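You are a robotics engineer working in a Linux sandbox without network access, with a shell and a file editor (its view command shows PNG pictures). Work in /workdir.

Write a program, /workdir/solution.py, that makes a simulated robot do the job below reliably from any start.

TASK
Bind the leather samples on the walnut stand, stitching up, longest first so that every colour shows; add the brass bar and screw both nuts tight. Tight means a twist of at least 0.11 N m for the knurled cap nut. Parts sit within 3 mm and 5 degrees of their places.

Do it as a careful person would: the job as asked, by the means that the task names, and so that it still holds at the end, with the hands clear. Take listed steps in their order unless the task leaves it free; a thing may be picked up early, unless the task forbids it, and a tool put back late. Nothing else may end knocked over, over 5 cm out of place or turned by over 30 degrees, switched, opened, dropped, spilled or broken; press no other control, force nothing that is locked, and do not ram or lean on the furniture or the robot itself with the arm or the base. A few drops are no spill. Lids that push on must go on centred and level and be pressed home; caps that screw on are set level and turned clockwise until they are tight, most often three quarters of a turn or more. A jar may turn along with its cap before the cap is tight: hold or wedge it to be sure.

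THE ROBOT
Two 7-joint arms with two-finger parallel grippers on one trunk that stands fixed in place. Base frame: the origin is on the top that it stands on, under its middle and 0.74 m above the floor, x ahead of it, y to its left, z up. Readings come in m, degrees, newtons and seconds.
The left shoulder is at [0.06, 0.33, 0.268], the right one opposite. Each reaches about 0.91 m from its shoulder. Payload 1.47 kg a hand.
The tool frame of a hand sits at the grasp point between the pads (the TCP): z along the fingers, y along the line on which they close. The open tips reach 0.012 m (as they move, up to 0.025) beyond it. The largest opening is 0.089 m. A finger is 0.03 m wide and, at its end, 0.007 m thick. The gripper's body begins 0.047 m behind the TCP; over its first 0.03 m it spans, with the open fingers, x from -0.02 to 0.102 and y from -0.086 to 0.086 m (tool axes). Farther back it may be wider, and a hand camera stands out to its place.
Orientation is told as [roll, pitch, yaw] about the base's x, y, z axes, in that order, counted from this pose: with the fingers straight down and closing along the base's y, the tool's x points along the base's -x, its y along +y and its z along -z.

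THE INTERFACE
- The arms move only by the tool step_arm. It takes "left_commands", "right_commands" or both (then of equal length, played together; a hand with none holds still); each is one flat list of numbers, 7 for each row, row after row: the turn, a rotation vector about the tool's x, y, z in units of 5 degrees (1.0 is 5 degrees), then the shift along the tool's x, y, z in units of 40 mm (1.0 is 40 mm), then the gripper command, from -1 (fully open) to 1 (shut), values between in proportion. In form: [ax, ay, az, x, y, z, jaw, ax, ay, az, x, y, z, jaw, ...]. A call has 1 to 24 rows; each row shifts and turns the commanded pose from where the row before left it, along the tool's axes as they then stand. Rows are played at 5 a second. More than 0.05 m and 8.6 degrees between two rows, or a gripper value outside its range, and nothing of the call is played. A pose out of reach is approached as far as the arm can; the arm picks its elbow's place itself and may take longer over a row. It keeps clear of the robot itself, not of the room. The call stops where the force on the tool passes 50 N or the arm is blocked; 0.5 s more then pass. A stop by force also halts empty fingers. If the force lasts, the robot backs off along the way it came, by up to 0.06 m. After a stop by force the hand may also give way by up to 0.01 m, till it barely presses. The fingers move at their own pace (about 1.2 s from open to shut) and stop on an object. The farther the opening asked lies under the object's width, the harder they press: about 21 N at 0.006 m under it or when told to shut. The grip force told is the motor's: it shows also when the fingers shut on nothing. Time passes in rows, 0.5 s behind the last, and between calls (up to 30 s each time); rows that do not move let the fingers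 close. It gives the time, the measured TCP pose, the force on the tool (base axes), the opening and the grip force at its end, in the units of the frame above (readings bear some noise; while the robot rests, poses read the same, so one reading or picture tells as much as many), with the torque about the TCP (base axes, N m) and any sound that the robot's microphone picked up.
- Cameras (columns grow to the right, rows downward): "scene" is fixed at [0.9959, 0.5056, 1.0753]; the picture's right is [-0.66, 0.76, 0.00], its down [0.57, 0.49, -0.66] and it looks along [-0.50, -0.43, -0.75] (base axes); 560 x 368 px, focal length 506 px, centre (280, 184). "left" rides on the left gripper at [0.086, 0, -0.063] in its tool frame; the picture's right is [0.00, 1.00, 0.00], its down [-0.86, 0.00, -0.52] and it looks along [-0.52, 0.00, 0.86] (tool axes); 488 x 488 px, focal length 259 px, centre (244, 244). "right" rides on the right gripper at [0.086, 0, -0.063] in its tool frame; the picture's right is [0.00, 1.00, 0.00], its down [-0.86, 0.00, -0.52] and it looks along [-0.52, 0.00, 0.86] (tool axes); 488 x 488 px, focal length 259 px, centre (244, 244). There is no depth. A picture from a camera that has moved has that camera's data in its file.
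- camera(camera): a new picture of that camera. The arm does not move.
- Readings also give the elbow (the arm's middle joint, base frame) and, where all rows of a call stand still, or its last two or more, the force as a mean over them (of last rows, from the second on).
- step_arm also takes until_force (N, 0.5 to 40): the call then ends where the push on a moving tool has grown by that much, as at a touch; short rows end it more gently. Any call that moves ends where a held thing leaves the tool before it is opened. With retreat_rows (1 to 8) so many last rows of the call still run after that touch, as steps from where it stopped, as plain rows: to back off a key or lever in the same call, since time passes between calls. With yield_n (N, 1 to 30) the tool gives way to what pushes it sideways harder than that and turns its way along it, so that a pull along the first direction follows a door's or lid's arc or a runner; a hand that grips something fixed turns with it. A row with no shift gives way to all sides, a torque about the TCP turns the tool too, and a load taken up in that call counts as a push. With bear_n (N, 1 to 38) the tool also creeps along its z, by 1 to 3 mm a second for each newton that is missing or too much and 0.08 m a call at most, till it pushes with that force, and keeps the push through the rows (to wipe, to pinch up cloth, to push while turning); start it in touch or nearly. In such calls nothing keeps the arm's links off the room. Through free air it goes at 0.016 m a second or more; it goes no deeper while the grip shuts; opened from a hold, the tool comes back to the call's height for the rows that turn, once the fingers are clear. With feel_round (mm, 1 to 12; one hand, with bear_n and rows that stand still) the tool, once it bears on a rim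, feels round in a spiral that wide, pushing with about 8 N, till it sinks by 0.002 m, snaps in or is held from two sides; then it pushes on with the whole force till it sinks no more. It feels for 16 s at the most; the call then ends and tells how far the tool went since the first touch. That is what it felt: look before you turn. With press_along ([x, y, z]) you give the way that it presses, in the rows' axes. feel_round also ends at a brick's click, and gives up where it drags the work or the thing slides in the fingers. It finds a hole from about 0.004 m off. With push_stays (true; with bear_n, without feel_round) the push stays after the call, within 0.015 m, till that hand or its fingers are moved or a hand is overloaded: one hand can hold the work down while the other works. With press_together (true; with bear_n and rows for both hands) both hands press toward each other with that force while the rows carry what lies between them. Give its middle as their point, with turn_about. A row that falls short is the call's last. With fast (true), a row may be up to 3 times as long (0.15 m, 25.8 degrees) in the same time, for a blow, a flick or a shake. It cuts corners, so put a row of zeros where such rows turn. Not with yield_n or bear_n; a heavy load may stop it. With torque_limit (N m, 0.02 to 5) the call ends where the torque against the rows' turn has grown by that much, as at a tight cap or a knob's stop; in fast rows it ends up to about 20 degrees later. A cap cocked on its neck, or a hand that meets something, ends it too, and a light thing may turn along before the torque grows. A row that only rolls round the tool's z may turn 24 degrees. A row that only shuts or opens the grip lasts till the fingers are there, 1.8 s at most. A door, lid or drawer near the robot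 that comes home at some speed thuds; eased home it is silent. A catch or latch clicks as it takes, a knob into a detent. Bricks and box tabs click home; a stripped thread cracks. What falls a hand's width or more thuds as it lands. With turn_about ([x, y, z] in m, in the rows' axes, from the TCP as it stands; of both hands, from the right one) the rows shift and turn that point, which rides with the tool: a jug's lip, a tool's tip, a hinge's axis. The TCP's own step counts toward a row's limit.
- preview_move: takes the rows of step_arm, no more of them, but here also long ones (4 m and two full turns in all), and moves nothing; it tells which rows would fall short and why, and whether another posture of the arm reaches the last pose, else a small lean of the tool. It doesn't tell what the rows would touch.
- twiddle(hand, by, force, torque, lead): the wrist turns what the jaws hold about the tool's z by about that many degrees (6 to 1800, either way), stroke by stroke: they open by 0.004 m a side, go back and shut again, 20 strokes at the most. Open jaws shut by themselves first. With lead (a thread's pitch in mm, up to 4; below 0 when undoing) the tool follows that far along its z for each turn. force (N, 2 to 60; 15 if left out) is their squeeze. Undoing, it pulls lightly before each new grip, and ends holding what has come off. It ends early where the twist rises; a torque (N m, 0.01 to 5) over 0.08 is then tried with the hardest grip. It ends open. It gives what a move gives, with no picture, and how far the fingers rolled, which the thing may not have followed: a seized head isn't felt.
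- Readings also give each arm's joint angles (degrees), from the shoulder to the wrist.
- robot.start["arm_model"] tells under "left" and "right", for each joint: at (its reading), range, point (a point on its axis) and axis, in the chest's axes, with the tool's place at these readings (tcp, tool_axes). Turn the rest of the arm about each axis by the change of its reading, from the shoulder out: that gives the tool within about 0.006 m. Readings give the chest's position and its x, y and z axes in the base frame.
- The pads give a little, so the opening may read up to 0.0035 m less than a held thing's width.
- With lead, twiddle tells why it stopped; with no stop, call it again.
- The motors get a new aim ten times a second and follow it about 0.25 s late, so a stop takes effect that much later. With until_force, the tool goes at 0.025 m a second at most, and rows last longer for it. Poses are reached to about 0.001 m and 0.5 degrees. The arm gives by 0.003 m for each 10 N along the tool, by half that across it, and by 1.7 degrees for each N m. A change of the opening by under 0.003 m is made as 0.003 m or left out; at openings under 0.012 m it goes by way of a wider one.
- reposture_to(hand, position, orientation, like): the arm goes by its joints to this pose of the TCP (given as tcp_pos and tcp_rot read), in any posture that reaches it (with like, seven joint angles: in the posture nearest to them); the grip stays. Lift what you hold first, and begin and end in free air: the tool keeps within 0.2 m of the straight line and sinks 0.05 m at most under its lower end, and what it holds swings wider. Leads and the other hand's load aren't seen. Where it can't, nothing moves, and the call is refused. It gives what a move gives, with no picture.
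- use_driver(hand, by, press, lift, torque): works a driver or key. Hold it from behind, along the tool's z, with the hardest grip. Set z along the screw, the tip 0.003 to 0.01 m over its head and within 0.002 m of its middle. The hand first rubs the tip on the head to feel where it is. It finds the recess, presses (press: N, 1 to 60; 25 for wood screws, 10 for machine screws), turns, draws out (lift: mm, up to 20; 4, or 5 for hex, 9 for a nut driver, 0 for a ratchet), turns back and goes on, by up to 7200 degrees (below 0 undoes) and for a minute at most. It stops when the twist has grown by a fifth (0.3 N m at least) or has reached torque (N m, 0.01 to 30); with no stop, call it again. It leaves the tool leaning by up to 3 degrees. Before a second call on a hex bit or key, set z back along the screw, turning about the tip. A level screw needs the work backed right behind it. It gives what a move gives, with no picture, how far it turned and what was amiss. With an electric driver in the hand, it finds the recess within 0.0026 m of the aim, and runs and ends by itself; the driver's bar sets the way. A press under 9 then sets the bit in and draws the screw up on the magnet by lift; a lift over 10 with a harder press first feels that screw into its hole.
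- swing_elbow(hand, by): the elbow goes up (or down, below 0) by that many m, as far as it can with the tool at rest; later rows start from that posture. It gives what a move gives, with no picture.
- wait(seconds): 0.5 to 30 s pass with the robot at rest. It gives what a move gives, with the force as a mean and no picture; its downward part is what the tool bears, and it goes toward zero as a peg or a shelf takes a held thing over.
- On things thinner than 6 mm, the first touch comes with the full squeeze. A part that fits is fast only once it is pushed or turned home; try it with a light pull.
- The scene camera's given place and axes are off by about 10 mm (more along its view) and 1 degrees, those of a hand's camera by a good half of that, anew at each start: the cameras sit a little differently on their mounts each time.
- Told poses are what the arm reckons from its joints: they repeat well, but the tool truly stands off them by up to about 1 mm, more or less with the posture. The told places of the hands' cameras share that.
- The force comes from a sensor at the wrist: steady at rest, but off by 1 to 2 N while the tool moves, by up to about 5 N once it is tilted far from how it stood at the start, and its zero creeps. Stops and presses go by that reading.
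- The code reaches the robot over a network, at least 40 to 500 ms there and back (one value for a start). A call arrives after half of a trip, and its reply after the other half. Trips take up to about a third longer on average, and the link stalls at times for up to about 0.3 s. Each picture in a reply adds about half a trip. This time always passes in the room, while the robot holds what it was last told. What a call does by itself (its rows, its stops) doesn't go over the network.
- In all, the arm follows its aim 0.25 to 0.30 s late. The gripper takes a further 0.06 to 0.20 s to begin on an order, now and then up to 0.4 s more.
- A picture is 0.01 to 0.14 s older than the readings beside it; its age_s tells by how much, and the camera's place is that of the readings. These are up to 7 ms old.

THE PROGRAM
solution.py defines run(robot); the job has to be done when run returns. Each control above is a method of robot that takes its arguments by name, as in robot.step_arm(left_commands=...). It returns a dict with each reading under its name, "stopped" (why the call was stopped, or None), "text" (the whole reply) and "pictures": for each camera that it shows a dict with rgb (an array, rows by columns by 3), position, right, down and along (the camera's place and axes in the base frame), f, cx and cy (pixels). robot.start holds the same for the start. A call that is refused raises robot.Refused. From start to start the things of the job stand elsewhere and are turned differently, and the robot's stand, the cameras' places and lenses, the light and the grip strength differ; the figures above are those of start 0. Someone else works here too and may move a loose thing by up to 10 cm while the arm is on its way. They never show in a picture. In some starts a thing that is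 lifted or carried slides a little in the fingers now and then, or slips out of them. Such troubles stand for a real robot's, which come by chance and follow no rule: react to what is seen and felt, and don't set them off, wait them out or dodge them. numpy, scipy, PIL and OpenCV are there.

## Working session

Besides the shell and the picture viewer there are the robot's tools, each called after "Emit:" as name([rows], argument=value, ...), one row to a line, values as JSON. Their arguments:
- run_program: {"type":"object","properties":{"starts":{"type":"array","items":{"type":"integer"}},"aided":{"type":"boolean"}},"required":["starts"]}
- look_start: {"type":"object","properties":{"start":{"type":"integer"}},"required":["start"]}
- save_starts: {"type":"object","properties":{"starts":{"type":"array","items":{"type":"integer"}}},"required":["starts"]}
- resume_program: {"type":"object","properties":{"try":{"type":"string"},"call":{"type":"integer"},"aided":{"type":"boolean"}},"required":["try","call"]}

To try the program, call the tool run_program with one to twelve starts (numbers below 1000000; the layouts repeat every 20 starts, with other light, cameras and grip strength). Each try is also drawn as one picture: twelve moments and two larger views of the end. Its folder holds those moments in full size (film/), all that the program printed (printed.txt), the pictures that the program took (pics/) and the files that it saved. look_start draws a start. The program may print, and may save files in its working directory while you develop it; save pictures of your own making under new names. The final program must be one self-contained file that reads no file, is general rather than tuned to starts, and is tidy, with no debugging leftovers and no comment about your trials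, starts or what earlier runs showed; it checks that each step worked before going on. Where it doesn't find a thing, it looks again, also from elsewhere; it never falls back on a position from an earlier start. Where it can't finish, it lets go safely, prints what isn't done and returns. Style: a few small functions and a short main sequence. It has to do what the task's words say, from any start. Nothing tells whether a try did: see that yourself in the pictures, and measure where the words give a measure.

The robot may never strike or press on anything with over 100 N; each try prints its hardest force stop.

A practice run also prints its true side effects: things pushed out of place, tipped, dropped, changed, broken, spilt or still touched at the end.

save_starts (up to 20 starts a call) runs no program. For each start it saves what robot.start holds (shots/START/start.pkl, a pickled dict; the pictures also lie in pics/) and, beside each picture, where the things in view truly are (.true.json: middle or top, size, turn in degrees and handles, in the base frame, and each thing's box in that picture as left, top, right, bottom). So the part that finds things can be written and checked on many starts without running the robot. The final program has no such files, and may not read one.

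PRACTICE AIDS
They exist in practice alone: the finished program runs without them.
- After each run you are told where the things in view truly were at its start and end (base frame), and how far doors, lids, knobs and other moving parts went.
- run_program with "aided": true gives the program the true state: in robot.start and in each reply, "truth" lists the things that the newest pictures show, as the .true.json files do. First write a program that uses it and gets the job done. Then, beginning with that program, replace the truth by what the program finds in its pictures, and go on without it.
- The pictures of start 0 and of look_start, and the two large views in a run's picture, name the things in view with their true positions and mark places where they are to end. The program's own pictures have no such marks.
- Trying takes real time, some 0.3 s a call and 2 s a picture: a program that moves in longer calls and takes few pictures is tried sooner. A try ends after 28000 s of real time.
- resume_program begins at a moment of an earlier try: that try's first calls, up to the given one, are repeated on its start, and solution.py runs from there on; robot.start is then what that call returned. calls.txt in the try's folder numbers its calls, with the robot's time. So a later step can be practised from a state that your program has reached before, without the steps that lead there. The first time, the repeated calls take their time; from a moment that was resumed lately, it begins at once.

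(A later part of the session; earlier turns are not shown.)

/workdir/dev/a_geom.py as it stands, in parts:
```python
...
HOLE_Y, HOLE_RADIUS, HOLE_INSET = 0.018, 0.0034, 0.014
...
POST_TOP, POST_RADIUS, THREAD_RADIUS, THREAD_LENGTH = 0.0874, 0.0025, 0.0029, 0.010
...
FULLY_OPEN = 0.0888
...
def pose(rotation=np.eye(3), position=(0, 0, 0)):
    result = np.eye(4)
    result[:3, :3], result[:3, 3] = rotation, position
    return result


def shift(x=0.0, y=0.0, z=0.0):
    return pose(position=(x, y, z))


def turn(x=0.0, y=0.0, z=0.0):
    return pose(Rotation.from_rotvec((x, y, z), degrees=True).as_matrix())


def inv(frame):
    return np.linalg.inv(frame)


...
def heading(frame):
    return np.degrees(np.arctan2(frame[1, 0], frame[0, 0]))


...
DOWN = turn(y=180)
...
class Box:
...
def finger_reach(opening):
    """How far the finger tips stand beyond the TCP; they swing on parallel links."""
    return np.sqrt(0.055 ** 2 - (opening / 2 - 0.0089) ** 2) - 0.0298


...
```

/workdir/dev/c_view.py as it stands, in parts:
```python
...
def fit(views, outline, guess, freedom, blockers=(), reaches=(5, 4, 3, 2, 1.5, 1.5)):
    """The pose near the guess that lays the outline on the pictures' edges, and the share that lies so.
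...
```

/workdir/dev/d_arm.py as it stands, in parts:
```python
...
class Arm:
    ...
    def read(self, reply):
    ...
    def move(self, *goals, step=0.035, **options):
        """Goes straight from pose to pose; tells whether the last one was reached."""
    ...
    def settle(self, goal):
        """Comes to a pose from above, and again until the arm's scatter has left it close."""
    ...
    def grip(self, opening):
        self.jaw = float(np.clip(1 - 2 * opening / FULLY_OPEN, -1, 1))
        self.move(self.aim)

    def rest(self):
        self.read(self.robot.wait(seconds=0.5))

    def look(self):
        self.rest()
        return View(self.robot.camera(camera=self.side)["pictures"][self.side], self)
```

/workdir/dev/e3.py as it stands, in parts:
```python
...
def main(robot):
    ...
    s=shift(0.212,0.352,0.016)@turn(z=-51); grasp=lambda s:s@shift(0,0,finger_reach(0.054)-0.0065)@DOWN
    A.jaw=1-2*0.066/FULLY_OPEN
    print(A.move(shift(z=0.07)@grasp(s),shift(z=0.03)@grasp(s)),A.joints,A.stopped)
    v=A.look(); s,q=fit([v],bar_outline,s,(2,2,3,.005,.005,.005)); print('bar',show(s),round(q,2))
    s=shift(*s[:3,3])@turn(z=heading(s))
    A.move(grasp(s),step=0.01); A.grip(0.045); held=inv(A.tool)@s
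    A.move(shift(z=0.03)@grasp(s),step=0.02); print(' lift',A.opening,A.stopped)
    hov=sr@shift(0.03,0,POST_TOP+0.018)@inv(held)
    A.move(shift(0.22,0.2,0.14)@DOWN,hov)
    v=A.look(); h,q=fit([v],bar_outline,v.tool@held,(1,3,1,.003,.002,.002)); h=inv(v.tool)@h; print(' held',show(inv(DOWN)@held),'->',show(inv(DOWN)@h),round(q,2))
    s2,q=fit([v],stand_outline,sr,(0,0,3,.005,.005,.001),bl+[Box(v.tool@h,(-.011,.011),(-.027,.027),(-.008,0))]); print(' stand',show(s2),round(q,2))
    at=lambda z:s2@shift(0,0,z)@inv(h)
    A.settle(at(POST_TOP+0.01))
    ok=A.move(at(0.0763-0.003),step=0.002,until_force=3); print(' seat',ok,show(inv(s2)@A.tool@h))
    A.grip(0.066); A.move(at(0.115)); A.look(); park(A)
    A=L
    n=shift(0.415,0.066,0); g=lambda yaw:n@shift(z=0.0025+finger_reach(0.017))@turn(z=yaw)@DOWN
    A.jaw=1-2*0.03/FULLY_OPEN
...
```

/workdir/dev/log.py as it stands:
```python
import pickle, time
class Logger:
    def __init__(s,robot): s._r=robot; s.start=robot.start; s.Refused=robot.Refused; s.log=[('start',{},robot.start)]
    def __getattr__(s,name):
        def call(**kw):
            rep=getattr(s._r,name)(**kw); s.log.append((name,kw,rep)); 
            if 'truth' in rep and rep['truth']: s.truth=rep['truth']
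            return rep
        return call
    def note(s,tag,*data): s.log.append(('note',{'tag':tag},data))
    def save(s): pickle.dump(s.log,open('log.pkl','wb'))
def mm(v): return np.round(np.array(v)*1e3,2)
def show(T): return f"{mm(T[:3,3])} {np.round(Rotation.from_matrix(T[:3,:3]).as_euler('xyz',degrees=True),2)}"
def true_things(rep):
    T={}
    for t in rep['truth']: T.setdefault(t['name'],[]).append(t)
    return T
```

```bash
cd /workdir && python3 - <<'E'
import pickle
L=pickle.load(open('runs/009_start2/log.pkl','rb'))
for i,(n,k,r) in enumerate(L):
    if n in('camera','wait','start') or i<20: continue
    s='left' if 'left_commands' in k or k.get('hand')=='left' else 'right'
    print(i,s[0],r.get('time'),r[s+'_tcp_pos'],r[s+'_tcp_rot'],r[s+'_gripper_width'],[round(x) for x in r[s+'_joint angles']],(r.get('stopped') or '')[:90], [l[:150] for l in r['text'].split('\n') if 'heard' in l or 'short' in l])
    if i>62: break
E
```

```text
20 r 297.1 [0.212, 0.3523, 0.0618] [0.1, 0.1, -51.2] 0.0659 [94, 64, -36, 54, 34, 71, -64]  []
23 r 300.1 [0.213, 0.3527, 0.03] [0.1, 0.1, -51.2] 0.0659 [87, 63, -19, 55, 19, 64, -59]  []
24 r 301.5 [0.2132, 0.3527, 0.0302] [0.1, 0.1, -51.2] 0.054 [87, 63, -19, 55, 19, 65, -59]  []
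25 r 302.5 [0.2129, 0.3528, 0.0602] [0.1, 0.1, -51.2] 0.054 [87, 61, -19, 54, 18, 68, -59]  []
26 r 303.7 [0.2142, 0.3129, 0.0804] [0.0, -0.1, -37.8] 0.054 [88, 48, -18, 73, 15, 61, -73]  ["right hand out of reach, approached as far as the arm can: row 2 (row 2: the arm would meet the robot's body; short by 0.005 m and 1.0 degrees)"]
29 r 305.6 [0.2147, 0.3129, 0.08] [0.0, -0.1, -37.9] 0.054 [88, 48, -18, 73, 15, 61, -73]  ["right hand out of reach, approached as far as the arm can: row 1 (row 1: the arm would meet the robot's body; short by 0.034 m and 6.0 degrees)"]
31 r 307.5 [0.2147, 0.3129, 0.08] [0.0, -0.1, -37.9] 0.054 [88, 48, -18, 73, 15, 61, -73]  ["right hand out of reach, approached as far as the arm can: row 1 (row 1: the arm would meet the robot's body; short by 0.034 m and 4.0 degrees)"]
33 r 309.4 [0.2147, 0.3129, 0.08] [0.0, -0.1, -37.9] 0.054 [88, 48, -18, 73, 15, 61, -73]  ["right hand out of reach, approached as far as the arm can: row 1 (row 1: the arm would meet the robot's body; short by 0.034 m and 3.0 degrees)"]
35 r 311.3 [0.2147, 0.3129, 0.08] [0.0, -0.1, -37.9] 0.054 [88, 48, -18, 73, 15, 61, -73]  ["right hand out of reach, approached as far as the arm can: row 1 (row 1: the arm would meet the robot's body; short by 0.034 m and 2.0 degrees)"]
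37 r 313.1 [0.2147, 0.3129, 0.08] [0.0, -0.1, -37.9] 0.054 [88, 48, -18, 73, 15, 61, -73]  ["right hand out of reach, approached as far as the arm can: row 1 (row 1: the arm would meet the robot's body; short by 0.034 m and 2.0 degrees)"]
38 r 313.9 [0.2147, 0.3134, 0.0765] [0.0, -0.1, -37.9] 0.054 [88, 49, -17, 73, 15, 61, -73]  []
40 r 315.8 [0.2147, 0.3133, 0.0764] [0.0, -0.1, -37.9] 0.054 [88, 49, -17, 73, 15, 61, -73]  ["right hand out of reach, approached as far as the arm can: row 1 (row 1: the arm would meet the robot's body; short by 0.035 m and 2.0 degrees)"]
41 r 316.6 [0.2147, 0.3133, 0.0764] [0.0, -0.1, -37.9] 0.054 [88, 49, -17, 73, 15, 61, -73]  ["right hand out of reach, approached as far as the arm can: row 1 (row 1: the arm would meet the robot's body; short by 0.035 m and 2.0 degrees)"]
43 r 323.1 [0.2147, 0.3133, 0.0764] [0.0, -0.1, -37.9] 0.054 [88, 49, -17, 73, 15, 61, -73]  []
44 r 328.5 [0.2147, 0.3133, 0.0764] [0.0, -0.1, -37.9] 0.054 [88, 49, -17, 73, 15, 61, -73]  []
45 r 333.9 [0.2147, 0.3133, 0.0764] [0.0, -0.1, -37.9] 0.054 [88, 49, -17, 73, 15, 61, -73]  []
46 r 339.3 [0.2147, 0.3133, 0.0764] [0.0, -0.1, -37.9] 0.054 [88, 49, -17, 73, 15, 61, -73]  []
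47 r 344.7 [0.2147, 0.3133, 0.0764] [0.0, -0.1, -37.9] 0.054 [88, 49, -17, 73, 15, 61, -73]  []
48 r 348.3 [0.2147, 0.3133, 0.0764] [0.0, -0.1, -37.9] 0.054 [88, 49, -17, 73, 15, 61, -73]  []
49 r 349.5 [0.2149, 0.3123, 0.0762] [0.0, -0.1, -37.9] 0.0659 [88, 48, -17, 73, 15, 61, -73]  []
50 r 350.3 [0.2149, 0.3123, 0.0761] [0.0, -0.1, -37.9] 0.0659 [88, 48, -17, 73, 15, 61, -73]  ["right hand out of reach, approached as far as the arm can: row 1 (row 1: the arm would meet the robot's body; short by 0.034 m and 6.0 degrees)"]
53 r 352.9 [0.2149, 0.3123, 0.164] [0.0, -0.1, -37.8] 0.0659 [88, 44, -20, 67, 14, 72, -73]  ['right hand out of reach, approached as far as the arm can: row 4 (row 4: the arm would meet the other arm; short by 0.028 m and 0.0 degrees)']
54 r 353.7 [0.2149, 0.3122, 0.1636] [0.0, -0.1, -37.8] 0.0659 [88, 44, -20, 67, 14, 72, -73]  ['right hand out of reach, approached as far as the arm can: row 1 (row 1: the arm would meet the other arm; short by 0.034 m and 2.0 degrees)']
55 l 356.5 [0.4255, 0.1113, 0.1482] [0.0, 0.1, 0.1] 0.0309 [79, -3, -48, 133, -3, 49, -147]  ['left hand out of reach, approached as far as the arm can: row 11 (row 11: the arm would meet the other arm; short by 0.018 m and 0.0 degrees)']
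58 l 358.5 [0.4257, 0.1115, 0.1486] [-0.1, 0.1, 0.1] 0.0309 [79, -3, -48, 133, -3, 49, -147]  ['left hand out of reach, approached as far as the arm can: row 1 (row 1: the arm would meet the other arm; short by 0.009 m and 7.0 degrees)']
59 l 359.3 [0.4257, 0.1115, 0.1486] [-0.1, 0.1, 0.1] 0.0309 [79, -3, -48, 133, -3, 49, -147]  ['left hand out of reach, approached as far as the arm can: row 1 (row 1: the arm would meet the other arm; short by 0.01 m and 7.0 degrees)']
60 l 360.7 [0.4257, 0.1115, 0.1486] [-0.1, 0.1, 0.1] 0.0071 [79, -3, -48, 133, -3, 49, -147]  []
61 l 361.9 [0.4257, 0.1116, 0.1485] [-0.1, 0.1, 0.1] 0.0304 [79, -3, -48, 133, -3, 49, -147]  []
62 l 362.7 [0.4257, 0.1116, 0.1485] [-0.1, 0.1, 0.1] 0.0304 [79, -3, -48, 133, -3, 49, -147]  ['left hand out of reach, approached as far as the arm can: row 1 (row 1: the arm would meet the other arm; short by 0.009 m and 7.0 degrees)']
63 l 363.6 [0.4257, 0.1116, 0.1485] [-0.1, 0.1, 0.1] 0.0304 [79, -3, -48, 133, -3, 49, -147]  ['left hand out of reach, approached as far as the arm can: row 1 (row 1: the arm would meet the other arm; short by 0.028 m and 0.0 degrees)']
```

View /workdir/runs/009_start2/film.png

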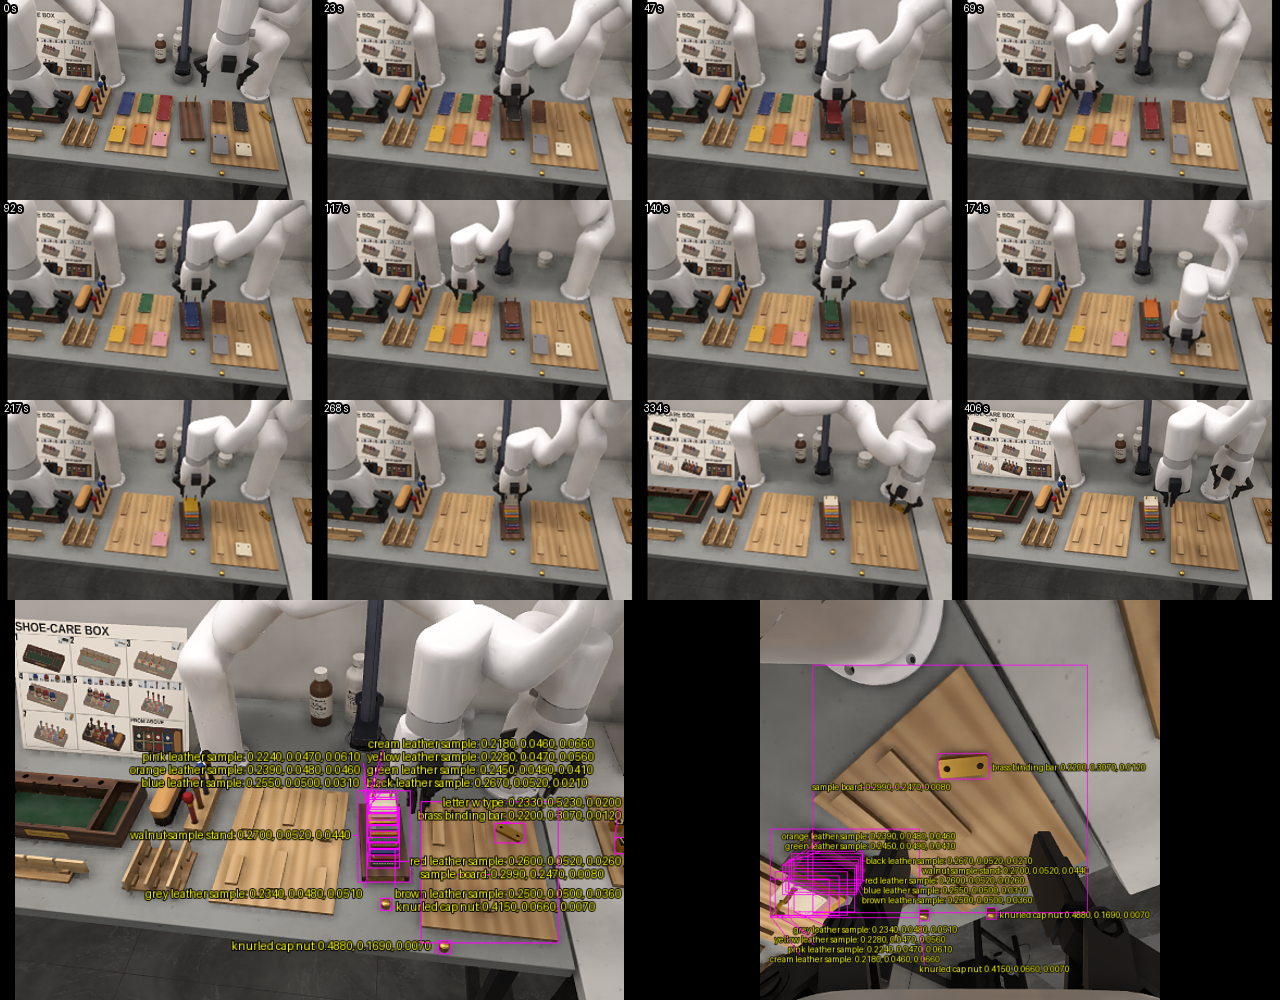

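```bash
cd /workdir && python3 - <<'E'
s=open('dev/e3.py').read()
s=s.replace("""    A.move(shift(0.22,0.2,0.14)@DOWN,hov)
""","""    r=A.read(robot.swing_elbow(hand='right',by=0.3)); print('swing',A.joints,A.elbow,r['stopped'])
    for g in (shift(0.24,0.3,0.08)@turn(z=-35)@DOWN,shift(0.26,0.2,0.14)@DOWN,hov):
        ok=A.move(g); print('  via',ok,A.joints,A.elbow)
        if not ok: return
""")
open('dev/e3.py','w').write(s)
E
cat dev/a_geom.py dev/b_shapes.py dev/c_view.py dev/d_arm.py dev/log.py dev/e3.py > solution.py
```

```text
(no output)
```

Emit:
resume_program(try="008_start2", call=224, aided=true)

```text
start 2: the program ran to its end; ended at 604 s after 96 calls; force stops 0; side effects: none; picture: runs/010_start2/film.png
truly, at the start (base frame, m): walnut sample stand middle [0.27, 0.052, 0.044], turned 97.0 degrees; black leather sample middle [0.23, 0.246, 0.019], turned 90.0 degrees; red leather sample middle [0.22, -0.06, 0.019], turned 90.0 degrees; blue leather sample middle [0.215, -0.224, 0.019], turned 90.0 degrees; brown leather sample middle [0.214, 0.164, 0.019], turned 90.0 degrees; green leather sample middle [0.204, -0.142, 0.019], turned 90.0 degrees; orange leather sample middle [0.368, -0.142, 0.019], turned 90.0 degrees; grey leather sample middle [0.377, 0.164, 0.019], turned 90.0 degrees; yellow leather sample middle [0.377, -0.224, 0.019], turned 90.0 degrees; pink leather sample middle [0.382, -0.06, 0.019], turned 90.0 degrees; cream leather sample middle [0.391, 0.246, 0.019], turned 90.0 degrees; brass binding bar middle [0.212, 0.352, 0.012], turned -141.0 degrees; knurled cap nut middle [0.488, 0.169, 0.007], turned 18.0 degrees; knurled cap nut middle [0.415, 0.066, 0.007], turned 80.0 degrees; short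 divider middle [0.391, -0.328, 0.025], turned -180.0 degrees; short divider middle [0.391, -0.37, 0.025], turned -180.0 degrees
truly, at the end (base frame, m): walnut sample stand middle [0.269, 0.052, 0.044], turned 97.0 degrees; black leather sample middle [0.266, 0.052, 0.021], turned 97.0 degrees; red leather sample middle [0.26, 0.052, 0.026], turned 97.0 degrees; blue leather sample middle [0.255, 0.05, 0.031], turned 97.0 degrees; brown leather sample middle [0.249, 0.05, 0.036], turned 97.0 degrees; green leather sample middle [0.244, 0.049, 0.041], turned 97.0 degrees; orange leather sample middle [0.239, 0.048, 0.046], turned 96.0 degrees; grey leather sample middle [0.234, 0.049, 0.051], turned 97.0 degrees; yellow leather sample middle [0.227, 0.047, 0.056], turned 97.0 degrees; pink leather sample middle [0.223, 0.047, 0.061], turned 97.0 degrees; cream leather sample middle [0.217, 0.046, 0.066], turned 97.0 degrees; brass binding bar middle [0.205, 0.044, 0.072], turned -81.0 degrees; knurled cap nut middle [0.488, 0.169, 0.007], turned 18.0 degrees; knurled cap nut middle [0.467, -0.001, 0.007], turned 79.0 degrees; sample board middle [0.294, -0.142, 0.008], turned 90.0 degrees; short divider middle [0.391, -0.37, 0.025], turned -180.0 degrees
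0.77  0.13 94.3 ] [ 0.16  0.11 -0.16]
nut 0.0071 [-0.1  0.6  0.6]
nut 0.0088 [ 0.2 -0.3  0.9]
 touch False [  0.53 -17.73  75.27] [-0.1  -0.1   0.02] [-0.1  0.4  1.7]
time: 424.5
left_tcp_pos: [0.2074, 0.0258, 0.1021]
left_tcp_rot: [0.1, -0.5, 7.4]
left_contact_force: [0.2, 0.6, 0.1]
left_mean force: [0.13, 0.57, 0.17]
left_ft_torque: [-0.08, 0.02, 0.0]
left_gripper_width: 0.0128
left_finger_force: 0.1
left_joint angles: [88.0, -14.1, -24.5, 153.6, -9.8, 39.7, -100.8]
left_elbow: [0.081, 0.3558, 0.5639]
 ['right_elbow: [0.0102, -0.47, 0.5262]', 'chest position: [-0.0001, 0.0, 0.2681]', 'chest axes: [[1.0, 0.0, 0.0], [0.0, 1.0, 0.0], [0.0, 0.0, 1.0]]', 'fingers rolled: 720.0', 'strokes: 6']
[  0.57 -18.29  75.37] [ 0.2  -0.4   0.12]
time: 488.6
left_tcp_pos: [0.2068, 0.026, 0.102]
left_tcp_rot: [0.5, -0.9, 7.1]
left_contact_force: [0.0, 0.3, 0.1]
left_mean force: [-0.1, 0.34, 0.02]
left_ft_torque: [-0.02, -0.01, 0.01]
left_gripper_width: 0.0128
left_finger_force: 0.1
left_joint angles: [87.7, -14.0, -23.8, 153.5, -10.2, 40.0, -100.5]
left_elbow: [0.0799, 0.355, 0.564]
 ['right_elbow: [0.0102, -0.47, 0.5262]', 'chest position: [-0.0001, 0.0, 0.2681]', 'chest axes: [[1.0, 0.0, 0.0], [0.0, 1.0, 0.0], [0.0, 0.0, 1.0]]', 'fingers rolled: 720.0', 'strokes: 8']
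[  0.18 -17.84  75.27] [ 0.6  -0.8  -0.18]
time: 542.2
left_tcp_pos: [0.2065, 0.0261, 0.1021]
left_tcp_rot: [0.2, -1.3, 6.8]
left_contact_force: [0.2, 0.0, -0.1]
left_mean force: [0.25, 0.11, -0.01]
left_ft_torque: [0.01, 0.02, 0.01]
left_gripper_width: 0.0128
left_finger_force: 0.2
left_joint angles: [87.1, -14.2, -23.0, 153.8, -10.7, 39.6, -100.3]
left_elbow: [0.0789, 0.3561, 0.5641]
 ['right_elbow: [0.0092, -0.4698, 0.5258]', 'chest position: [-0.0001, 0.0, 0.2681]', 'chest axes: [[1.0, 0.0, 0.0], [0.0, 1.0, 0.0], [0.0, 0.0, 1.0]]', 'fingers rolled: 720.0', 'strokes: 6']
[ 7.000e-02 -1.785e+01  7.538e+01] [ 0.3  -1.2  -0.48]
time: 600.5
left_tcp_pos: [0.2065, 0.026, 0.1033]
left_tcp_rot: [0.2, -1.2, 7.3]
left_contact_force: [0.2, 0.4, -0.1]
left_mean force: [0.21, 0.52, 0.16]
left_ft_torque: [-0.05, 0.03, 0.0]
left_gripper_width: 0.0128
left_finger_force: 0.0
left_joint angles: [82.9, -14.0, -18.7, 153.8, -9.0, 39.6, -101.1]
left_elbow: [0.0741, 0.3549, 0.5639]
 ['right_elbow: [0.0092, -0.4698, 0.5258]', 'chest position: [-0.0001, 0.0, 0.2681]', 'chest axes: [[1.0, 0.0, 0.0], [0.0, 1.0, 0.0], [0.0, 0.0, 1.0]]', 'fingers rolled: 720.0', 'strokes: 6']
[ 2.000e-02 -1.794e+01  7.658e+01] [ 0.3  -1.1   0.02]
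```

```bash
cd /workdir; head -c 1300 runs/010_start2/printed.txt; python3 - <<'E'
import pickle, numpy as np
from PIL import Image
L=pickle.load(open('runs/010_start2/log.pkl','rb'))
cams=[i for i,(n,k,r) in enumerate(L) if n=='camera']
for i in range(cams[8],cams[12]):
    n,k,r=L[i]
    if n in('camera','wait','start'): continue
    s='left' if 'left_commands' in k or k.get('hand')=='left' else 'right'
    print(i,s[0],r.get('time'),r[s+'_tcp_pos'],r[s+'_tcp_rot'],r[s+'_gripper_width'],r[s+'_contact_force'],(r.get('stopped') or '')[:90], [l[:150] for l in r['text'].split('\n') if 'heard' in l or 'short' in l])
ims=[list(L[i][2]['pictures'].values())[0]['rgb'] for i in cams[7:13]]
Image.fromarray(np.vstack([np.hstack(ims[:3]),np.hstack(ims[3:])])).save('m.png')
E
```

```text
stand [205.38  43.47   0.93] [-0.    0.    7.18] 0.7840909090909091
stand [205.05  44.96   0.38] [ 0.   -0.    6.91] 0.8240740740740741
True [93.1, 64.1, -34.0, 52.4, 32.2, 71.4, -64.0] None
bar [212.71 352.11  14.97] [ -0.15  -0.14 -50.9 ] 0.75
 lift 0.054 None
swing [86.5, 60.9, -18.9, 53.5, 17.9, 68.2, -59.0] [0.0941, -0.0511, 0.3671] None
  via True [85.7, 46.8, -17.2, 75.3, 14.5, 60.0, -78.5] [0.0941, -0.0842, 0.4318]
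  via True [82.0, 23.9, -14.5, 101.3, 7.2, 55.4, -115.6] [0.0957, -0.168, 0.5149]
  via True [79.5, -0.6, -14.3, 136.9, 0.0, 43.7, -121.8] [0.0811, -0.2849, 0.562]
 held [ -0.25  -1.05 -15.33] [ 0.1  0.  -0.1] -> [ -0.7    0.18 -14.58] [ 0.26 -0.39 -0.25] 0.71
 stand [206.84  45.31  -0.28] [0.   0.   6.91] 0.76
 seat False [-0.77  0.13 94.3 ] [ 0.16  0.11 -0.16]
nut 0.0071 [-0.1  0.6  0.6]
nut 0.0088 [ 0.2 -0.3  0.9]
 touch False [  0.53 -17.73  75.27] [-0.1  -0.1   0.02] [-0.1  0.4  1.7]
time: 424.5
left_tcp_pos: [0.2074, 0.0258, 0.1021]
left_tcp_rot: [0.1, -0.5, 7.4]
left_contact_force: [0.2, 0.6, 0.1]
left_mean force: [0.13, 0.57, 0.17]
left_ft_torque: [-0.08, 0.02, 0.0]
left_gripper_width: 0.0128
left_finger_force: 0.1
left_joint angles: [88.0, -14.1, -24.5, 153.6, -9.8, 39.7, -100.8]
left_elbow: [0.081, 0.3558, 0.5639]
 ['right_elbow: [0.0102, -0.47, 0.52649 r 330.5 [0.4213, -0.3585, 0.2617] [-0.4, -0.2, 0.1] 0.0659 [0.1, 0.1, -0.5]  []
50 l 334.1 [0.4142, 0.0657, 0.046] [0.0, 0.1, 0.1] 0.0309 [0.3, 0.3, 0.1]  []
53 l 338.3 [0.4151, 0.0659, 0.0459] [0.0, -0.2, 90.0] 0.0309 [0.1, 0.4, 0.0]  []
54 l 339.3 [0.4148, 0.0666, 0.0257] [0.1, -0.2, 89.9] 0.0309 [0.3, 0.2, 0.8]  []
55 l 340.7 [0.4147, 0.0666, 0.0258] [0.0, -0.2, 89.9] 0.0071 [-0.1, 0.6, 0.6]  []
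56 l 341.9 [0.4148, 0.0666, 0.0257] [0.0, -0.2, 89.9] 0.0304 [0.1, 0.3, 0.0]  []
57 l 342.7 [0.4137, 0.0661, 0.0454] [0.0, -0.2, 89.9] 0.0304 [-0.1, 0.2, 0.0]  []
58 l 345.7 [0.4144, 0.0664, 0.0456] [-0.1, -0.1, 0.1] 0.0304 [0.1, 0.4, 0.0]  []
59 l 346.7 [0.4143, 0.0662, 0.0256] [0.0, -0.1, 0.3] 0.0304 [0.5, 0.3, 0.5]  []
60 l 347.9 [0.4144, 0.0666, 0.0258] [-0.1, -0.1, 0.1] 0.0088 [0.2, -0.3, 0.9]  []
61 l 349.1 [0.4142, 0.0665, 0.1256] [-0.1, -0.2, 0.0] 0.0088 [-0.2, -0.2, 0.2]  []
62 l 351.1 [0.2359, 0.0306, 0.1214] [-0.2, -0.3, 7.3] 0.0088 [0.3, 0.3, 0.3]  []
65 l 353.3 [0.2064, 0.0263, 0.1142] [-0.2, -0.2, 7.2] 0.0088 [-0.1, 0.0, 0.4]  []
67 l 355.4 [0.2067, 0.0262, 0.1144] [-0.2, -0.2, 7.3] 0.0088 [0.3, 0.4, 0.3]  []
69 l 357.4 [0.2066, 0.0263, 0.1143] [-0.2, -0.2, 7.3] 0.0088 [0.1, 0.4, -0.1]  []
71 l 359.5 [0.2079, 0.0265, 0.1146] [-0.2, -0.2, 7.3] 0.0088 [0.0, 0.1, 0.0]  []
73 l 361.6 [0.207, 0.0254, 0.1144] [-0.2, -0.2, 7.3] 0.0088 [0.0, 0.3, 0.2]  []
75 l 363.7 [0.207, 0.0257, 0.1145] [-0.2, -0.2, 7.3] 0.0088 [0.3, 0.0, -0.1]  []
79 l 368.3 [0.2074, 0.0265, 0.102] [-0.2, -0.2, 7.3] 0.0088 [-0.1, 0.4, 1.7] stopped in row 7 (left hand): the force on the tool changed by as much as was asked; the c []
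```

View /workdir/m.png

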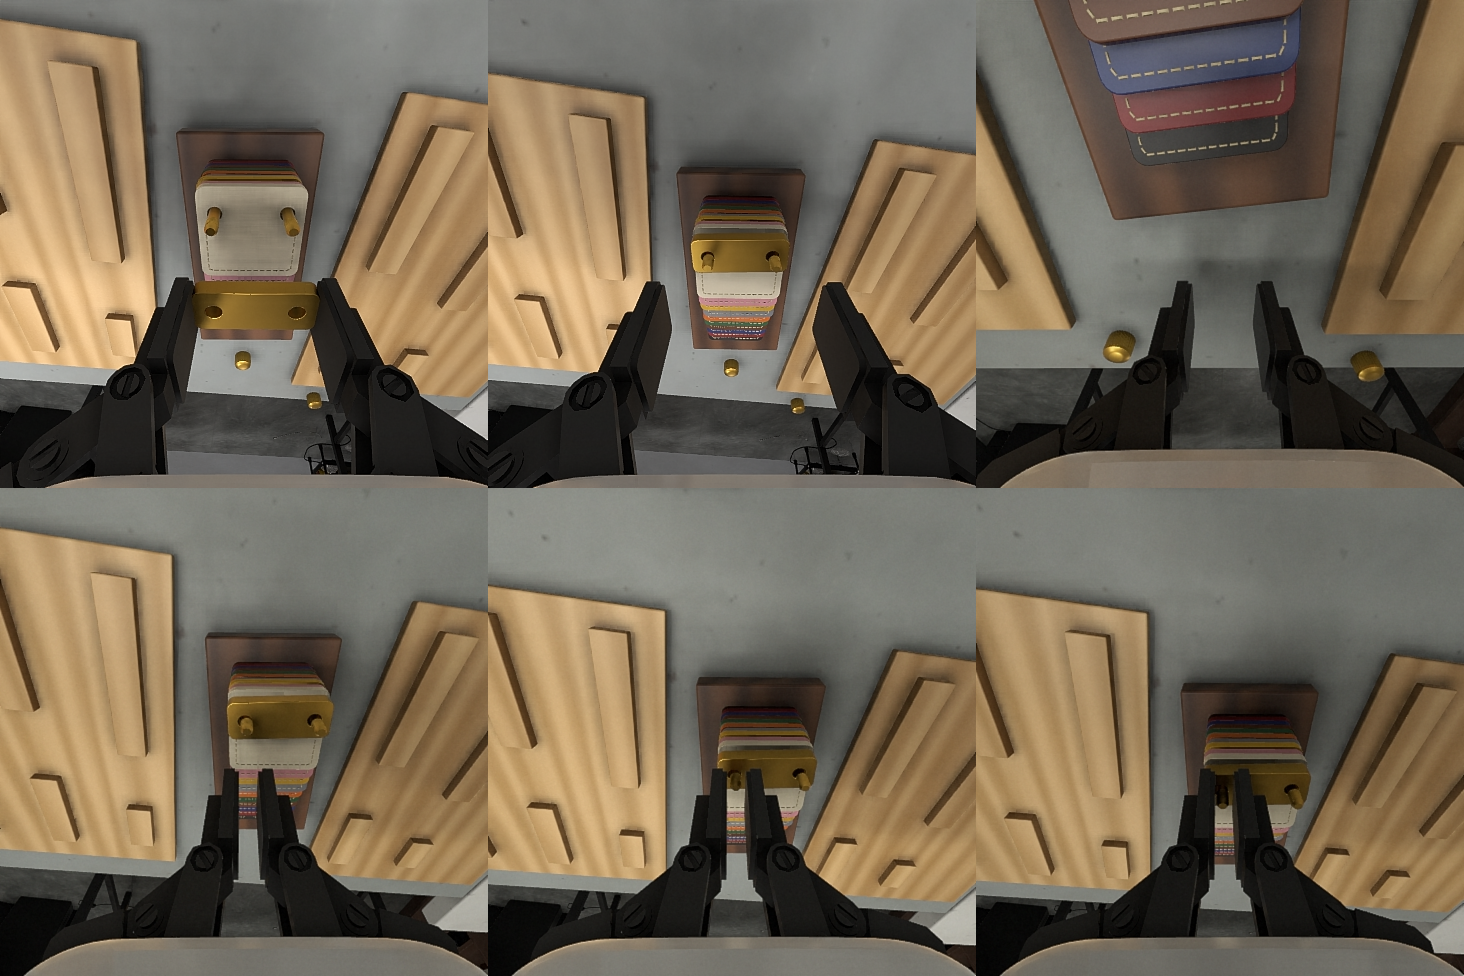

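```bash
cd /workdir && cat > dev/e4.py <<'E'
def run(robot):
    robot=Logger(robot)
    try: main(robot)
    finally: robot.save()
def main(robot):
    A=Arm(robot,'left')
    sl=shift(0.20538,0.04347,0.0009)@turn(z=7.18)
    for side,guess in ((-1,(0.467,-0.001)),(1,(0.488,0.169))):
        n=shift(*guess); g=lambda yaw:n@shift(z=0.003+finger_reach(0.017))@turn(z=yaw)@DOWN
        A.jaw=1-2*0.03/FULLY_OPEN
        A.move(pose(A.aim[:3,:3],[*A.aim[:2,3],0.14]),shift(z=0.1)@g(0),shift(z=0.03)@g(0)); A.look()
        t=min((t for t in robot.truth if 'nut' in t['name']),key=lambda t:np.linalg.norm(np.array(t['centre'][:2])-guess)); n=shift(*t['centre'][:2]); print(t['centre'])
        for yaw in (90,0):
            A.move(shift(z=0.02)@g(yaw)); A.move(g(yaw),step=0.01); A.grip(0.008); print('nut',A.opening,A.force)
            if yaw: A.grip(0.03); A.move(shift(z=0.02)@g(yaw))
        if A.opening<0.012: return
        held=inv(A.tool)@shift(*A.tool[:2,3])
        at=lambda z,x=0:sl@shift(x,side*HOLE_Y,z)@inv(held)
        A.move(shift(z=0.1)@g(0)); A.move(at(POST_TOP+0.012,0.03)); A.look()
        A.settle(at(POST_TOP+0.004)); A.look()
        ok=A.move(at(POST_TOP-0.01),step=0.002,until_force=3); A.rest(); print(' touch',ok,show(inv(sl)@A.tool@held),A.force); A.look()
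        for i in range(5):
            r=A.read(robot.twiddle(hand='left',by=900,lead=1.0,torque=0.15)); A.aim=A.tool
            print(r['time'],r['left_ft_torque'],A.opening,A.force,r['text'].split('chest axes')[1].split('\n')[1:]); print(show(inv(sl)@A.tool@held)); A.look()
            print([t['centre']+[t['yaw'],t['tilt']] for t in robot.truth if 'nut' in t['name'] or 'stand' in t['name']])
            if r['stopped']: break
        A.jaw=1-2*0.03/FULLY_OPEN
        A.move(shift(z=0.04)@A.aim); A.look()
E
cat dev/a_geom.py dev/b_shapes.py dev/c_view.py dev/d_arm.py dev/log.py dev/e4.py > solution.py; sed -n '270,276p' runs/010_start2/calls.txt; sed -n '50,53p' runs/010_start2/calls.txt
```

```text
270 324.5 s step_arm
271 325.6 s wait
272 325.6 s camera
273 330.5 s step_arm
274 334.1 s step_arm
275 335.2 s wait
276 335.2 s camera
50 61.1 s step_arm
51 62.8 s step_arm
52 64.0 s step_arm
53 65.2 s step_arm
```

Emit:
resume_program(try="010_start2", call=275, aided=true)

```text
start 2: the program ran to its end; ended at 585 s after 66 calls; force stops 0; side effects: none; picture: runs/011_start2/film.png
truly, at the start (base frame, m): walnut sample stand middle [0.27, 0.052, 0.044], turned 97.0 degrees; black leather sample middle [0.23, 0.246, 0.019], turned 90.0 degrees; red leather sample middle [0.22, -0.06, 0.019], turned 90.0 degrees; blue leather sample middle [0.215, -0.224, 0.019], turned 90.0 degrees; brown leather sample middle [0.214, 0.164, 0.019], turned 90.0 degrees; green leather sample middle [0.204, -0.142, 0.019], turned 90.0 degrees; orange leather sample middle [0.368, -0.142, 0.019], turned 90.0 degrees; grey leather sample middle [0.377, 0.164, 0.019], turned 90.0 degrees; yellow leather sample middle [0.377, -0.224, 0.019], turned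 90.0 degrees; pink leather sample middle [0.382, -0.06, 0.019], turned 90.0 degrees; cream leather sample middle [0.391, 0.246, 0.019], turned 90.0 degrees; brass binding bar middle [0.212, 0.352, 0.012], turned -141.0 degrees; knurled cap nut middle [0.488, 0.169, 0.007], turned 18.0 degrees; knurled cap nut middle [0.415, 0.066, 0.007], turned 80.0 degrees; short divider middle [0.391, -0.328, 0.025], turned -180.0 degrees; short divider middle [0.391, -0.37, 0.025], turned -180.0 degrees
truly, at the end (base frame, m): walnut sample stand middle [0.269, 0.053, 0.044], turned 96.0 degrees; black leather sample middle [0.266, 0.052, 0.022], turned 96.0 degrees; red leather sample middle [0.26, 0.052, 0.026], turned 97.0 degrees; blue leather sample middle [0.255, 0.051, 0.031], turned 97.0 degrees; brown leather sample middle [0.249, 0.051, 0.036], turned 96.0 degrees; green leather sample middle [0.244, 0.049, 0.041], turned 97.0 degrees; orange leather sample middle [0.239, 0.049, 0.046], turned 96.0 degrees; grey leather sample middle [0.234, 0.049, 0.051], turned 97.0 degrees; yellow leather sample middle [0.228, 0.047, 0.056], turned 97.0 degrees; pink leather sample middle [0.223, 0.047, 0.061], turned 97.0 degrees; cream leather sample middle [0.217, 0.046, 0.066], turned 97.0 degrees; brass binding bar middle [0.205, 0.045, 0.073], turned -82.0 degrees; knurled cap nut middle [0.23, 0.052, 0.077], turned 100.0 degrees; knurled cap nut middle [0.207, 0.028, 0.084], turned 79.0 degrees; short divider middle [0.391, -0.37, 0.025], turned -180.0 degrees; short divider middle [0.391, -0.328, 0.025], turned -180.0 degrees
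[0.467, -0.001, 0.007]
nut 0.0172 [-0.1  0.2  0.1]
nut 0.0172 [0.4 0.2 0.5]
 touch False [ 6.000e-02 -1.771e+01  8.150e+01] [-0.   -0.1  -0.18] [0.2 0.3 0.2]
426.2 [-0.06, -0.03, 0.01] 0.0269 [-0.2  0.5  0.1] ['fingers rolled: 900.0', 'strokes: 7']
[ -0.4  -17.33  79.5 ] [ 0.   -0.5  -0.68]
[[0.27, 0.053, 0.044, 97.0, 0], [0.488, 0.169, 0.007, 18.0, 0], [0.207, 0.027, 0.087, -100.0, 0]]
489.9 [-0.03, 0.01, 0.01] 0.026 [ 0.1  0.3 -0.1] ['fingers rolled: 900.0', 'strokes: 7']
[-1.000e-02 -1.711e+01  7.720e+01] [ 0.7  -0.7  -0.58]
[[0.269, 0.053, 0.044, 97.0, 0], [0.488, 0.169, 0.007, 18.0, 0], [0.207, 0.027, 0.085, 79.0, 0]]
527.7 [-0.01, 0.01, 0.0] 0.0265 [ 0.1  0.2 -0.1] ['fingers rolled: 348.0', 'strokes: 5', 'stopped: the twist at the wrist rose to the torque asked for']
[ -0.71 -17.82  76.  ] [-0.4  -0.6  60.92]
[[0.269, 0.053, 0.044, 96.0, 0], [0.488, 0.169, 0.007, 18.0, 0], [0.207, 0.028, 0.084, 79.0, 0]]
[0.488, 0.169, 0.007]
nut 0.0172 [0.1 0.5 0.2]
nut 0.0172 [0.3 0.  0.2]
 touch False [ 0.34 17.28 86.4 ] [-0.1  -0.1  -0.08] [0.2 0.5 0. ]
582.0 [-0.07, 0.06, 0.0] 0.0 [0.4 0.5 0.2] ['fingers rolled: 90.0', 'strokes: 2', 'stopped: the grip shut on nothing']
[-0.39 17.67 83.8 ] [-0.   -0.3  89.62]
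[[0.269, 0.053, 0.044, 96.0, 0], [0.23, 0.052, 0.077, 100.0, 88], [0.207, 0.028, 0.084, 79.0, 0]]
```

```bash
cd /workdir && grep -n twiddle runs/011_start2/calls.txt; sed -n '308,320p' runs/011_start2/calls.txt; cat > dev/e5.py <<'E'
def run(robot):
    robot=Logger(robot)
    try: main(robot)
    finally: robot.save()
def tr(robot): return [t['centre']+[t['yaw'],t['tilt']] for t in robot.truth if 'nut' in t['name'] or 'stand' in t['name']]
def tail(r): return r['text'].split('chest axes')[1].split('\n')[1:]
def main(robot):
    A=Arm(robot,'left')
    A.mount=np.array([[0.011799363028676818, -0.8566103961187939, -0.5158288517457331, 0.093247521032484], [0.9998762220384557, 0.004738387343315458, 0.015002942627696657, -0.004224227594206476], [-0.01040747972482984, -0.5159420286685208, 0.8565602765825588, -0.07296808812149115], [0.0, 0.0, 0.0, 1.0]])
    sl=shift(0.20538,0.04347,0.0009)@turn(z=7.18)
    def measure(sl):
        bl=[Box(sl,(-.014,.138-.011*k),(-.027,.027),(0,.0183+.005*(k+1))) for k in range(10)]+[Box(sl,(-.011,.011),(-.027,.027),(0,.0765)),Box(sl,(-.009,.009),(-.027,-.009),(0,.091))]
        views=[]
        for x,yaw in ((0.03,0),(0.07,0),(0.0,40)):
            A.move(sl@shift(x,0,0.14)@turn(z=yaw)@DOWN); views.append(A.look())
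        s,q=fit(views,stand_outline,sl,(0,0,3,.005,.005,.0003),bl); print('stand',show(s),q,tr(robot)); return s
    A.jaw=1-2*0.03/FULLY_OPEN
    sl=measure(sl)
    side,guess=1,(0.488,0.169)
    n=shift(*guess); g=lambda yaw:n@shift(z=0.0045+finger_reach(0.017))@turn(z=yaw)@DOWN
    A.move(shift(z=0.1)@g(0),shift(z=0.03)@g(0)); A.look()
    for yaw in (90,0):
        A.move(shift(z=0.02)@g(yaw)); A.move(g(yaw),step=0.01); A.grip(0.008); print('nut',A.opening,A.force)
        if yaw: A.grip(0.03); A.move(shift(z=0.02)@g(yaw))
    held=inv(A.tool)@shift(*A.tool[:2,3])
    at=lambda z,x=0,y=0:sl@shift(x,side*HOLE_Y+y,z)@inv(held)
    A.move(shift(z=0.1)@g(0)); A.move(at(POST_TOP+0.012,0.03)); A.look()
    for dx,dy in ((0,0),(1,0),(-1,0),(0,1),(0,-1),(2,0),(0,2)):
        A.settle(at(POST_TOP+0.003,dx*.001,dy*.001))
        ok=A.move(at(POST_TOP-0.008,dx*.001,dy*.001),step=0.002,until_force=3); f=A.force; A.rest(); print(' touch',dx,dy,mm((inv(sl@shift(0,HOLE_Y))@A.tool@held)[:3,3]),f,A.force)
    r=A.read(robot.step_arm(left_commands=[0,0,0,0,0,0,A.jaw]*2,bear_n=8,feel_round=4)); A.aim=A.tool
    print(r['time'],tail(r),r['stopped'],mm((inv(sl@shift(0,HOLE_Y))@A.tool@held)[:3,3]),A.force); A.look(); print(tr(robot))
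    if (inv(sl)@A.tool@held)[2,3]>0.084: return
    for i in range(2):
        r=A.read(robot.twiddle(hand='left',by=1800,lead=1.0,torque=0.15)); A.aim=A.tool
        print(r['time'],A.opening,tail(r)); print(show(inv(sl)@A.tool@held)); A.look(); print(tr(robot))
        if r['stopped']: break
    A.grip(0.0); A.rest()
    for i in range(14):
        A.move(A.aim@turn(z=1.5)); T=[]
        for j in range(3): r=A.read(robot.wait(seconds=0.5)); T.append(r['left_ft_torque'][2])
        print(round(heading(A.tool@DOWN),1),T,r['left_finger_force'],tail(r))
    A.grip(0.026); A.move(shift(z=0.04)@A.aim); measure(sl)
E
cat dev/a_geom.py dev/b_shapes.py dev/c_view.py dev/d_arm.py dev/log.py dev/e5.py > solution.py
```

```text
299:299 426.2 s twiddle
302:302 489.9 s twiddle
305:305 527.7 s twiddle
336:336 582.0 s twiddle
308 529.8 s step_arm
309 530.9 s wait
310 531.0 s camera
311 534.2 s step_arm
312 535.3 s wait
313 535.4 s camera
314 538.4 s step_arm
315 539.4 s step_arm
316 540.8 s step_arm
317 542.0 s step_arm
318 542.8 s step_arm
319 545.8 s step_arm
320 546.9 s step_arm
```

Emit:
resume_program(try="011_start2", call=309, aided=true)

```text
start 2: the program ran to its end; ended at 817 s after 150 calls; force stops 0; side effects: none; picture: runs/012_start2/film.png
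truly, at the start (base frame, m): walnut sample stand middle [0.27, 0.052, 0.044], turned 97.0 degrees; black leather sample middle [0.23, 0.246, 0.019], turned 90.0 degrees; red leather sample middle [0.22, -0.06, 0.019], turned 90.0 degrees; blue leather sample middle [0.215, -0.224, 0.019], turned 90.0 degrees; brown leather sample middle [0.214, 0.164, 0.019], turned 90.0 degrees; green leather sample middle [0.204, -0.142, 0.019], turned 90.0 degrees; orange leather sample middle [0.368, -0.142, 0.019], turned 90.0 degrees; grey leather sample middle [0.377, 0.164, 0.019], turned 90.0 degrees; yellow leather sample middle [0.377, -0.224, 0.019], turned 90.0 degrees; pink leather sample middle [0.382, -0.06, 0.019], turned 90.0 degrees; cream leather sample middle [0.391, 0.246, 0.019], turned 90.0 degrees; brass binding bar middle [0.212, 0.352, 0.012], turned -141.0 degrees; knurled cap nut middle [0.488, 0.169, 0.007], turned 18.0 degrees; knurled cap nut middle [0.415, 0.066, 0.007], turned 80.0 degrees; short divider middle [0.391, -0.328, 0.025], turned -180.0 degrees; short divider middle [0.391, -0.37, 0.025], turned -180.0 degrees
truly, at the end (base frame, m): walnut sample stand middle [0.266, 0.054, 0.044], turned 96.0 degrees; black leather sample middle [0.263, 0.053, 0.022], turned 96.0 degrees; red leather sample middle [0.257, 0.053, 0.026], turned 96.0 degrees; blue leather sample middle [0.251, 0.052, 0.031], turned 96.0 degrees; brown leather sample middle [0.246, 0.052, 0.036], turned 96.0 degrees; green leather sample middle [0.241, 0.051, 0.041], turned 96.0 degrees; orange leather sample middle [0.235, 0.05, 0.046], turned 96.0 degrees; grey leather sample middle [0.23, 0.05, 0.051], turned 96.0 degrees; yellow leather sample middle [0.224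, 0.049, 0.056], turned 96.0 degrees; pink leather sample middle [0.22, 0.048, 0.061], turned 96.0 degrees; cream leather sample middle [0.214, 0.048, 0.066], turned 96.0 degrees; brass binding bar middle [0.201, 0.046, 0.073], turned -82.0 degrees; knurled cap nut middle [0.199, 0.065, 0.085], turned -69.0 degrees; knurled cap nut middle [0.203, 0.029, 0.084], turned 79.0 degrees; short divider middle [0.391, -0.37, 0.025], turned -180.0 degrees; short divider middle [0.391, -0.328, 0.025], turned -180.0 degrees
stand [204.62  44.3    0.82] [0.   0.   6.88] 0.8701298701298701 [[0.269, 0.053, 0.044, 96.0, 0], [0.488, 0.169, 0.007, 18.0, 0], [0.207, 0.028, 0.084, 79.0, 0]]
nut 0.0172 [0.  0.1 0. ]
nut 0.0172 [0.4 0.3 0. ]
 touch 0 0 [ 0.33  0.41 81.78] [0.3 0.2 0.3] [0.2 0.1 0.3]
 touch 1 0 [ 0.9  -0.88 86.28] [0.4 0.6 0.9] [0.3 0.5 0.4]
 touch -1 0 [-1.41  0.24 82.18] [ 0.2 -0.2 -0.1] [ 0.2 -0.1 -0.2]
 touch 0 1 [-0.16  0.82 86.58] [0.2 0.3 0.6] [0.1 0.4 0.4]
 touch 0 -1 [ 0.15 -0.81 86.78] [0.3 0.2 0.8] [0.2 0.3 0.6]
 touch 2 0 [ 1.76  0.16 86.48] [0.1 0.2 0.7] [0.  0.3 0.5]
 touch 0 2 [-7.000e-02  2.080e+00  8.608e+01] [0.  0.4 0.8] [0.  0.6 0.7]
619.9 ['stopped in row 2 (left hand): it sank and bears again, or is held from two sides; the commanded pose is now the measured one'] stopped in row 2 (left hand): it sank and bears again, or is held from two sides; the commanded pose is now the measured one [-0.21  2.39 81.28] [0.2 0.1 0.8]
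[[0.266, 0.054, 0.044, 96.0, 0], [0.201, 0.065, 0.09, 34.0, 19], [0.203, 0.029, 0.084, 79.0, 0]]
683.4 0.0269 ['fingers rolled: 990.0', 'strokes: 7']
[-2.2  20.18 77.49] [  0.7   -0.9  -90.87]
[[0.266, 0.054, 0.044, 96.0, 0], [0.199, 0.065, 0.087, 133.0, 0], [0.203, 0.029, 0.084, 79.0, 0]]
745.2 0.026 ['fingers rolled: 900.0', 'strokes: 6']
[-2.11 19.68 73.59] [  1.    -0.7  -91.67]
[[0.266, 0.054, 0.044, 96.0, 0], [0.199, 0.065, 0.085, -49.0, 0], [0.203, 0.029, 0.084, 79.0, 0]]
-86.1 [0.01, 0.0, 0.01] 28.1 []
-87.6 [-0.01, -0.01, -0.01] 28.1 []
-89.1 [0.0, 0.0, 0.0] 27.9 []
-90.5 [0.0, 0.01, 0.01] 27.7 []
-92.0 [0.0, 0.0, 0.01] 28.1 []
-93.7 [0.0, 0.0, 0.0] 28.1 []
-94.9 [0.0, 0.0, 0.0] 28.4 []
-96.4 [-0.01, -0.01, -0.01] 27.7 []
-97.9 [0.02, 0.02, 0.01] 27.8 []
-99.6 [0.0, 0.0, 0.01] 28.1 []
-101.1 [0.0, 0.01, 0.01] 28.3 []
-102.6 [-0.01, 0.0, 0.01] 27.7 []
-104.2 [0.01, 0.01, 0.01] 28.4 []
-105.4 [0.03, 0.02, 0.03] 27.9 []
stand [201.23  45.86   0.63] [0.   0.   6.53] 0.8 [[0.266, 0.054, 0.044, 96.0, 0], [0.199, 0.065, 0.085, -69.0, 0], [0.203, 0.029, 0.084, 79.0, 0]]
```

```bash
cd /workdir && cat runs/012_start2/printed.txt | head -c 2500
```

```text
stand [204.62  44.3    0.82] [0.   0.   6.88] 0.8701298701298701 [[0.269, 0.053, 0.044, 96.0, 0], [0.488, 0.169, 0.007, 18.0, 0], [0.207, 0.028, 0.084, 79.0, 0]]
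nut 0.0172 [0.  0.1 0. ]
nut 0.0172 [0.4 0.3 0. ]
 touch 0 0 [ 0.33  0.41 81.78] [0.3 0.2 0.3] [0.2 0.1 0.3]
 touch 1 0 [ 0.9  -0.88 86.28] [0.4 0.6 0.9] [0.3 0.5 0.4]
 touch -1 0 [-1.41  0.24 82.18] [ 0.2 -0.2 -0.1] [ 0.2 -0.1 -0.2]
 touch 0 1 [-0.16  0.82 86.58] [0.2 0.3 0.6] [0.1 0.4 0.4]
 touch 0 -1 [ 0.15 -0.81 86.78] [0.3 0.2 0.8] [0.2 0.3 0.6]
 touch 2 0 [ 1.76  0.16 86.48] [0.1 0.2 0.7] [0.  0.3 0.5]
 touch 0 2 [-7.000e-02  2.080e+00  8.608e+01] [0.  0.4 0.8] [0.  0.6 0.7]
619.9 ['stopped in row 2 (left hand): it sank and bears again, or is held from two sides; the commanded pose is now the measured one'] stopped in row 2 (left hand): it sank and bears again, or is held from two sides; the commanded pose is now the measured one [-0.21  2.39 81.28] [0.2 0.1 0.8]
[[0.266, 0.054, 0.044, 96.0, 0], [0.201, 0.065, 0.09, 34.0, 19], [0.203, 0.029, 0.084, 79.0, 0]]
683.4 0.0269 ['fingers rolled: 990.0', 'strokes: 7']
[-2.2  20.18 77.49] [  0.7   -0.9  -90.87]
[[0.266, 0.054, 0.044, 96.0, 0], [0.199, 0.065, 0.087, 133.0, 0], [0.203, 0.029, 0.084, 79.0, 0]]
745.2 0.026 ['fingers rolled: 900.0', 'strokes: 6']
[-2.11 19.68 73.59] [  1.    -0.7  -91.67]
[[0.266, 0.054, 0.044, 96.0, 0], [0.199, 0.065, 0.085, -49.0, 0], [0.203, 0.029, 0.084, 79.0, 0]]
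-86.1 [0.01, 0.0, 0.01] 28.1 []
-87.6 [-0.01, -0.01, -0.01] 28.1 []
-89.1 [0.0, 0.0, 0.0] 27.9 []
-90.5 [0.0, 0.01, 0.01] 27.7 []
-92.0 [0.0, 0.0, 0.01] 28.1 []
-93.7 [0.0, 0.0, 0.0] 28.1 []
-94.9 [0.0, 0.0, 0.0] 28.4 []
-96.4 [-0.01, -0.01, -0.01] 27.7 []
-97.9 [0.02, 0.02, 0.01] 27.8 []
-99.6 [0.0, 0.0, 0.01] 28.1 []
-101.1 [0.0, 0.01, 0.01] 28.3 []
-102.6 [-0.01, 0.0, 0.01] 27.7 []
-104.2 [0.01, 0.01, 0.01] 28.4 []
-105.4 [0.03, 0.02, 0.03] 27.9 []
stand [201.23  45.86   0.63] [0.   0.   6.53] 0.8 [[0.266, 0.054, 0.044, 96.0, 0], [0.199, 0.065, 0.085, -69.0, 0], [0.203, 0.029, 0.084, 79.0, 0]]
```

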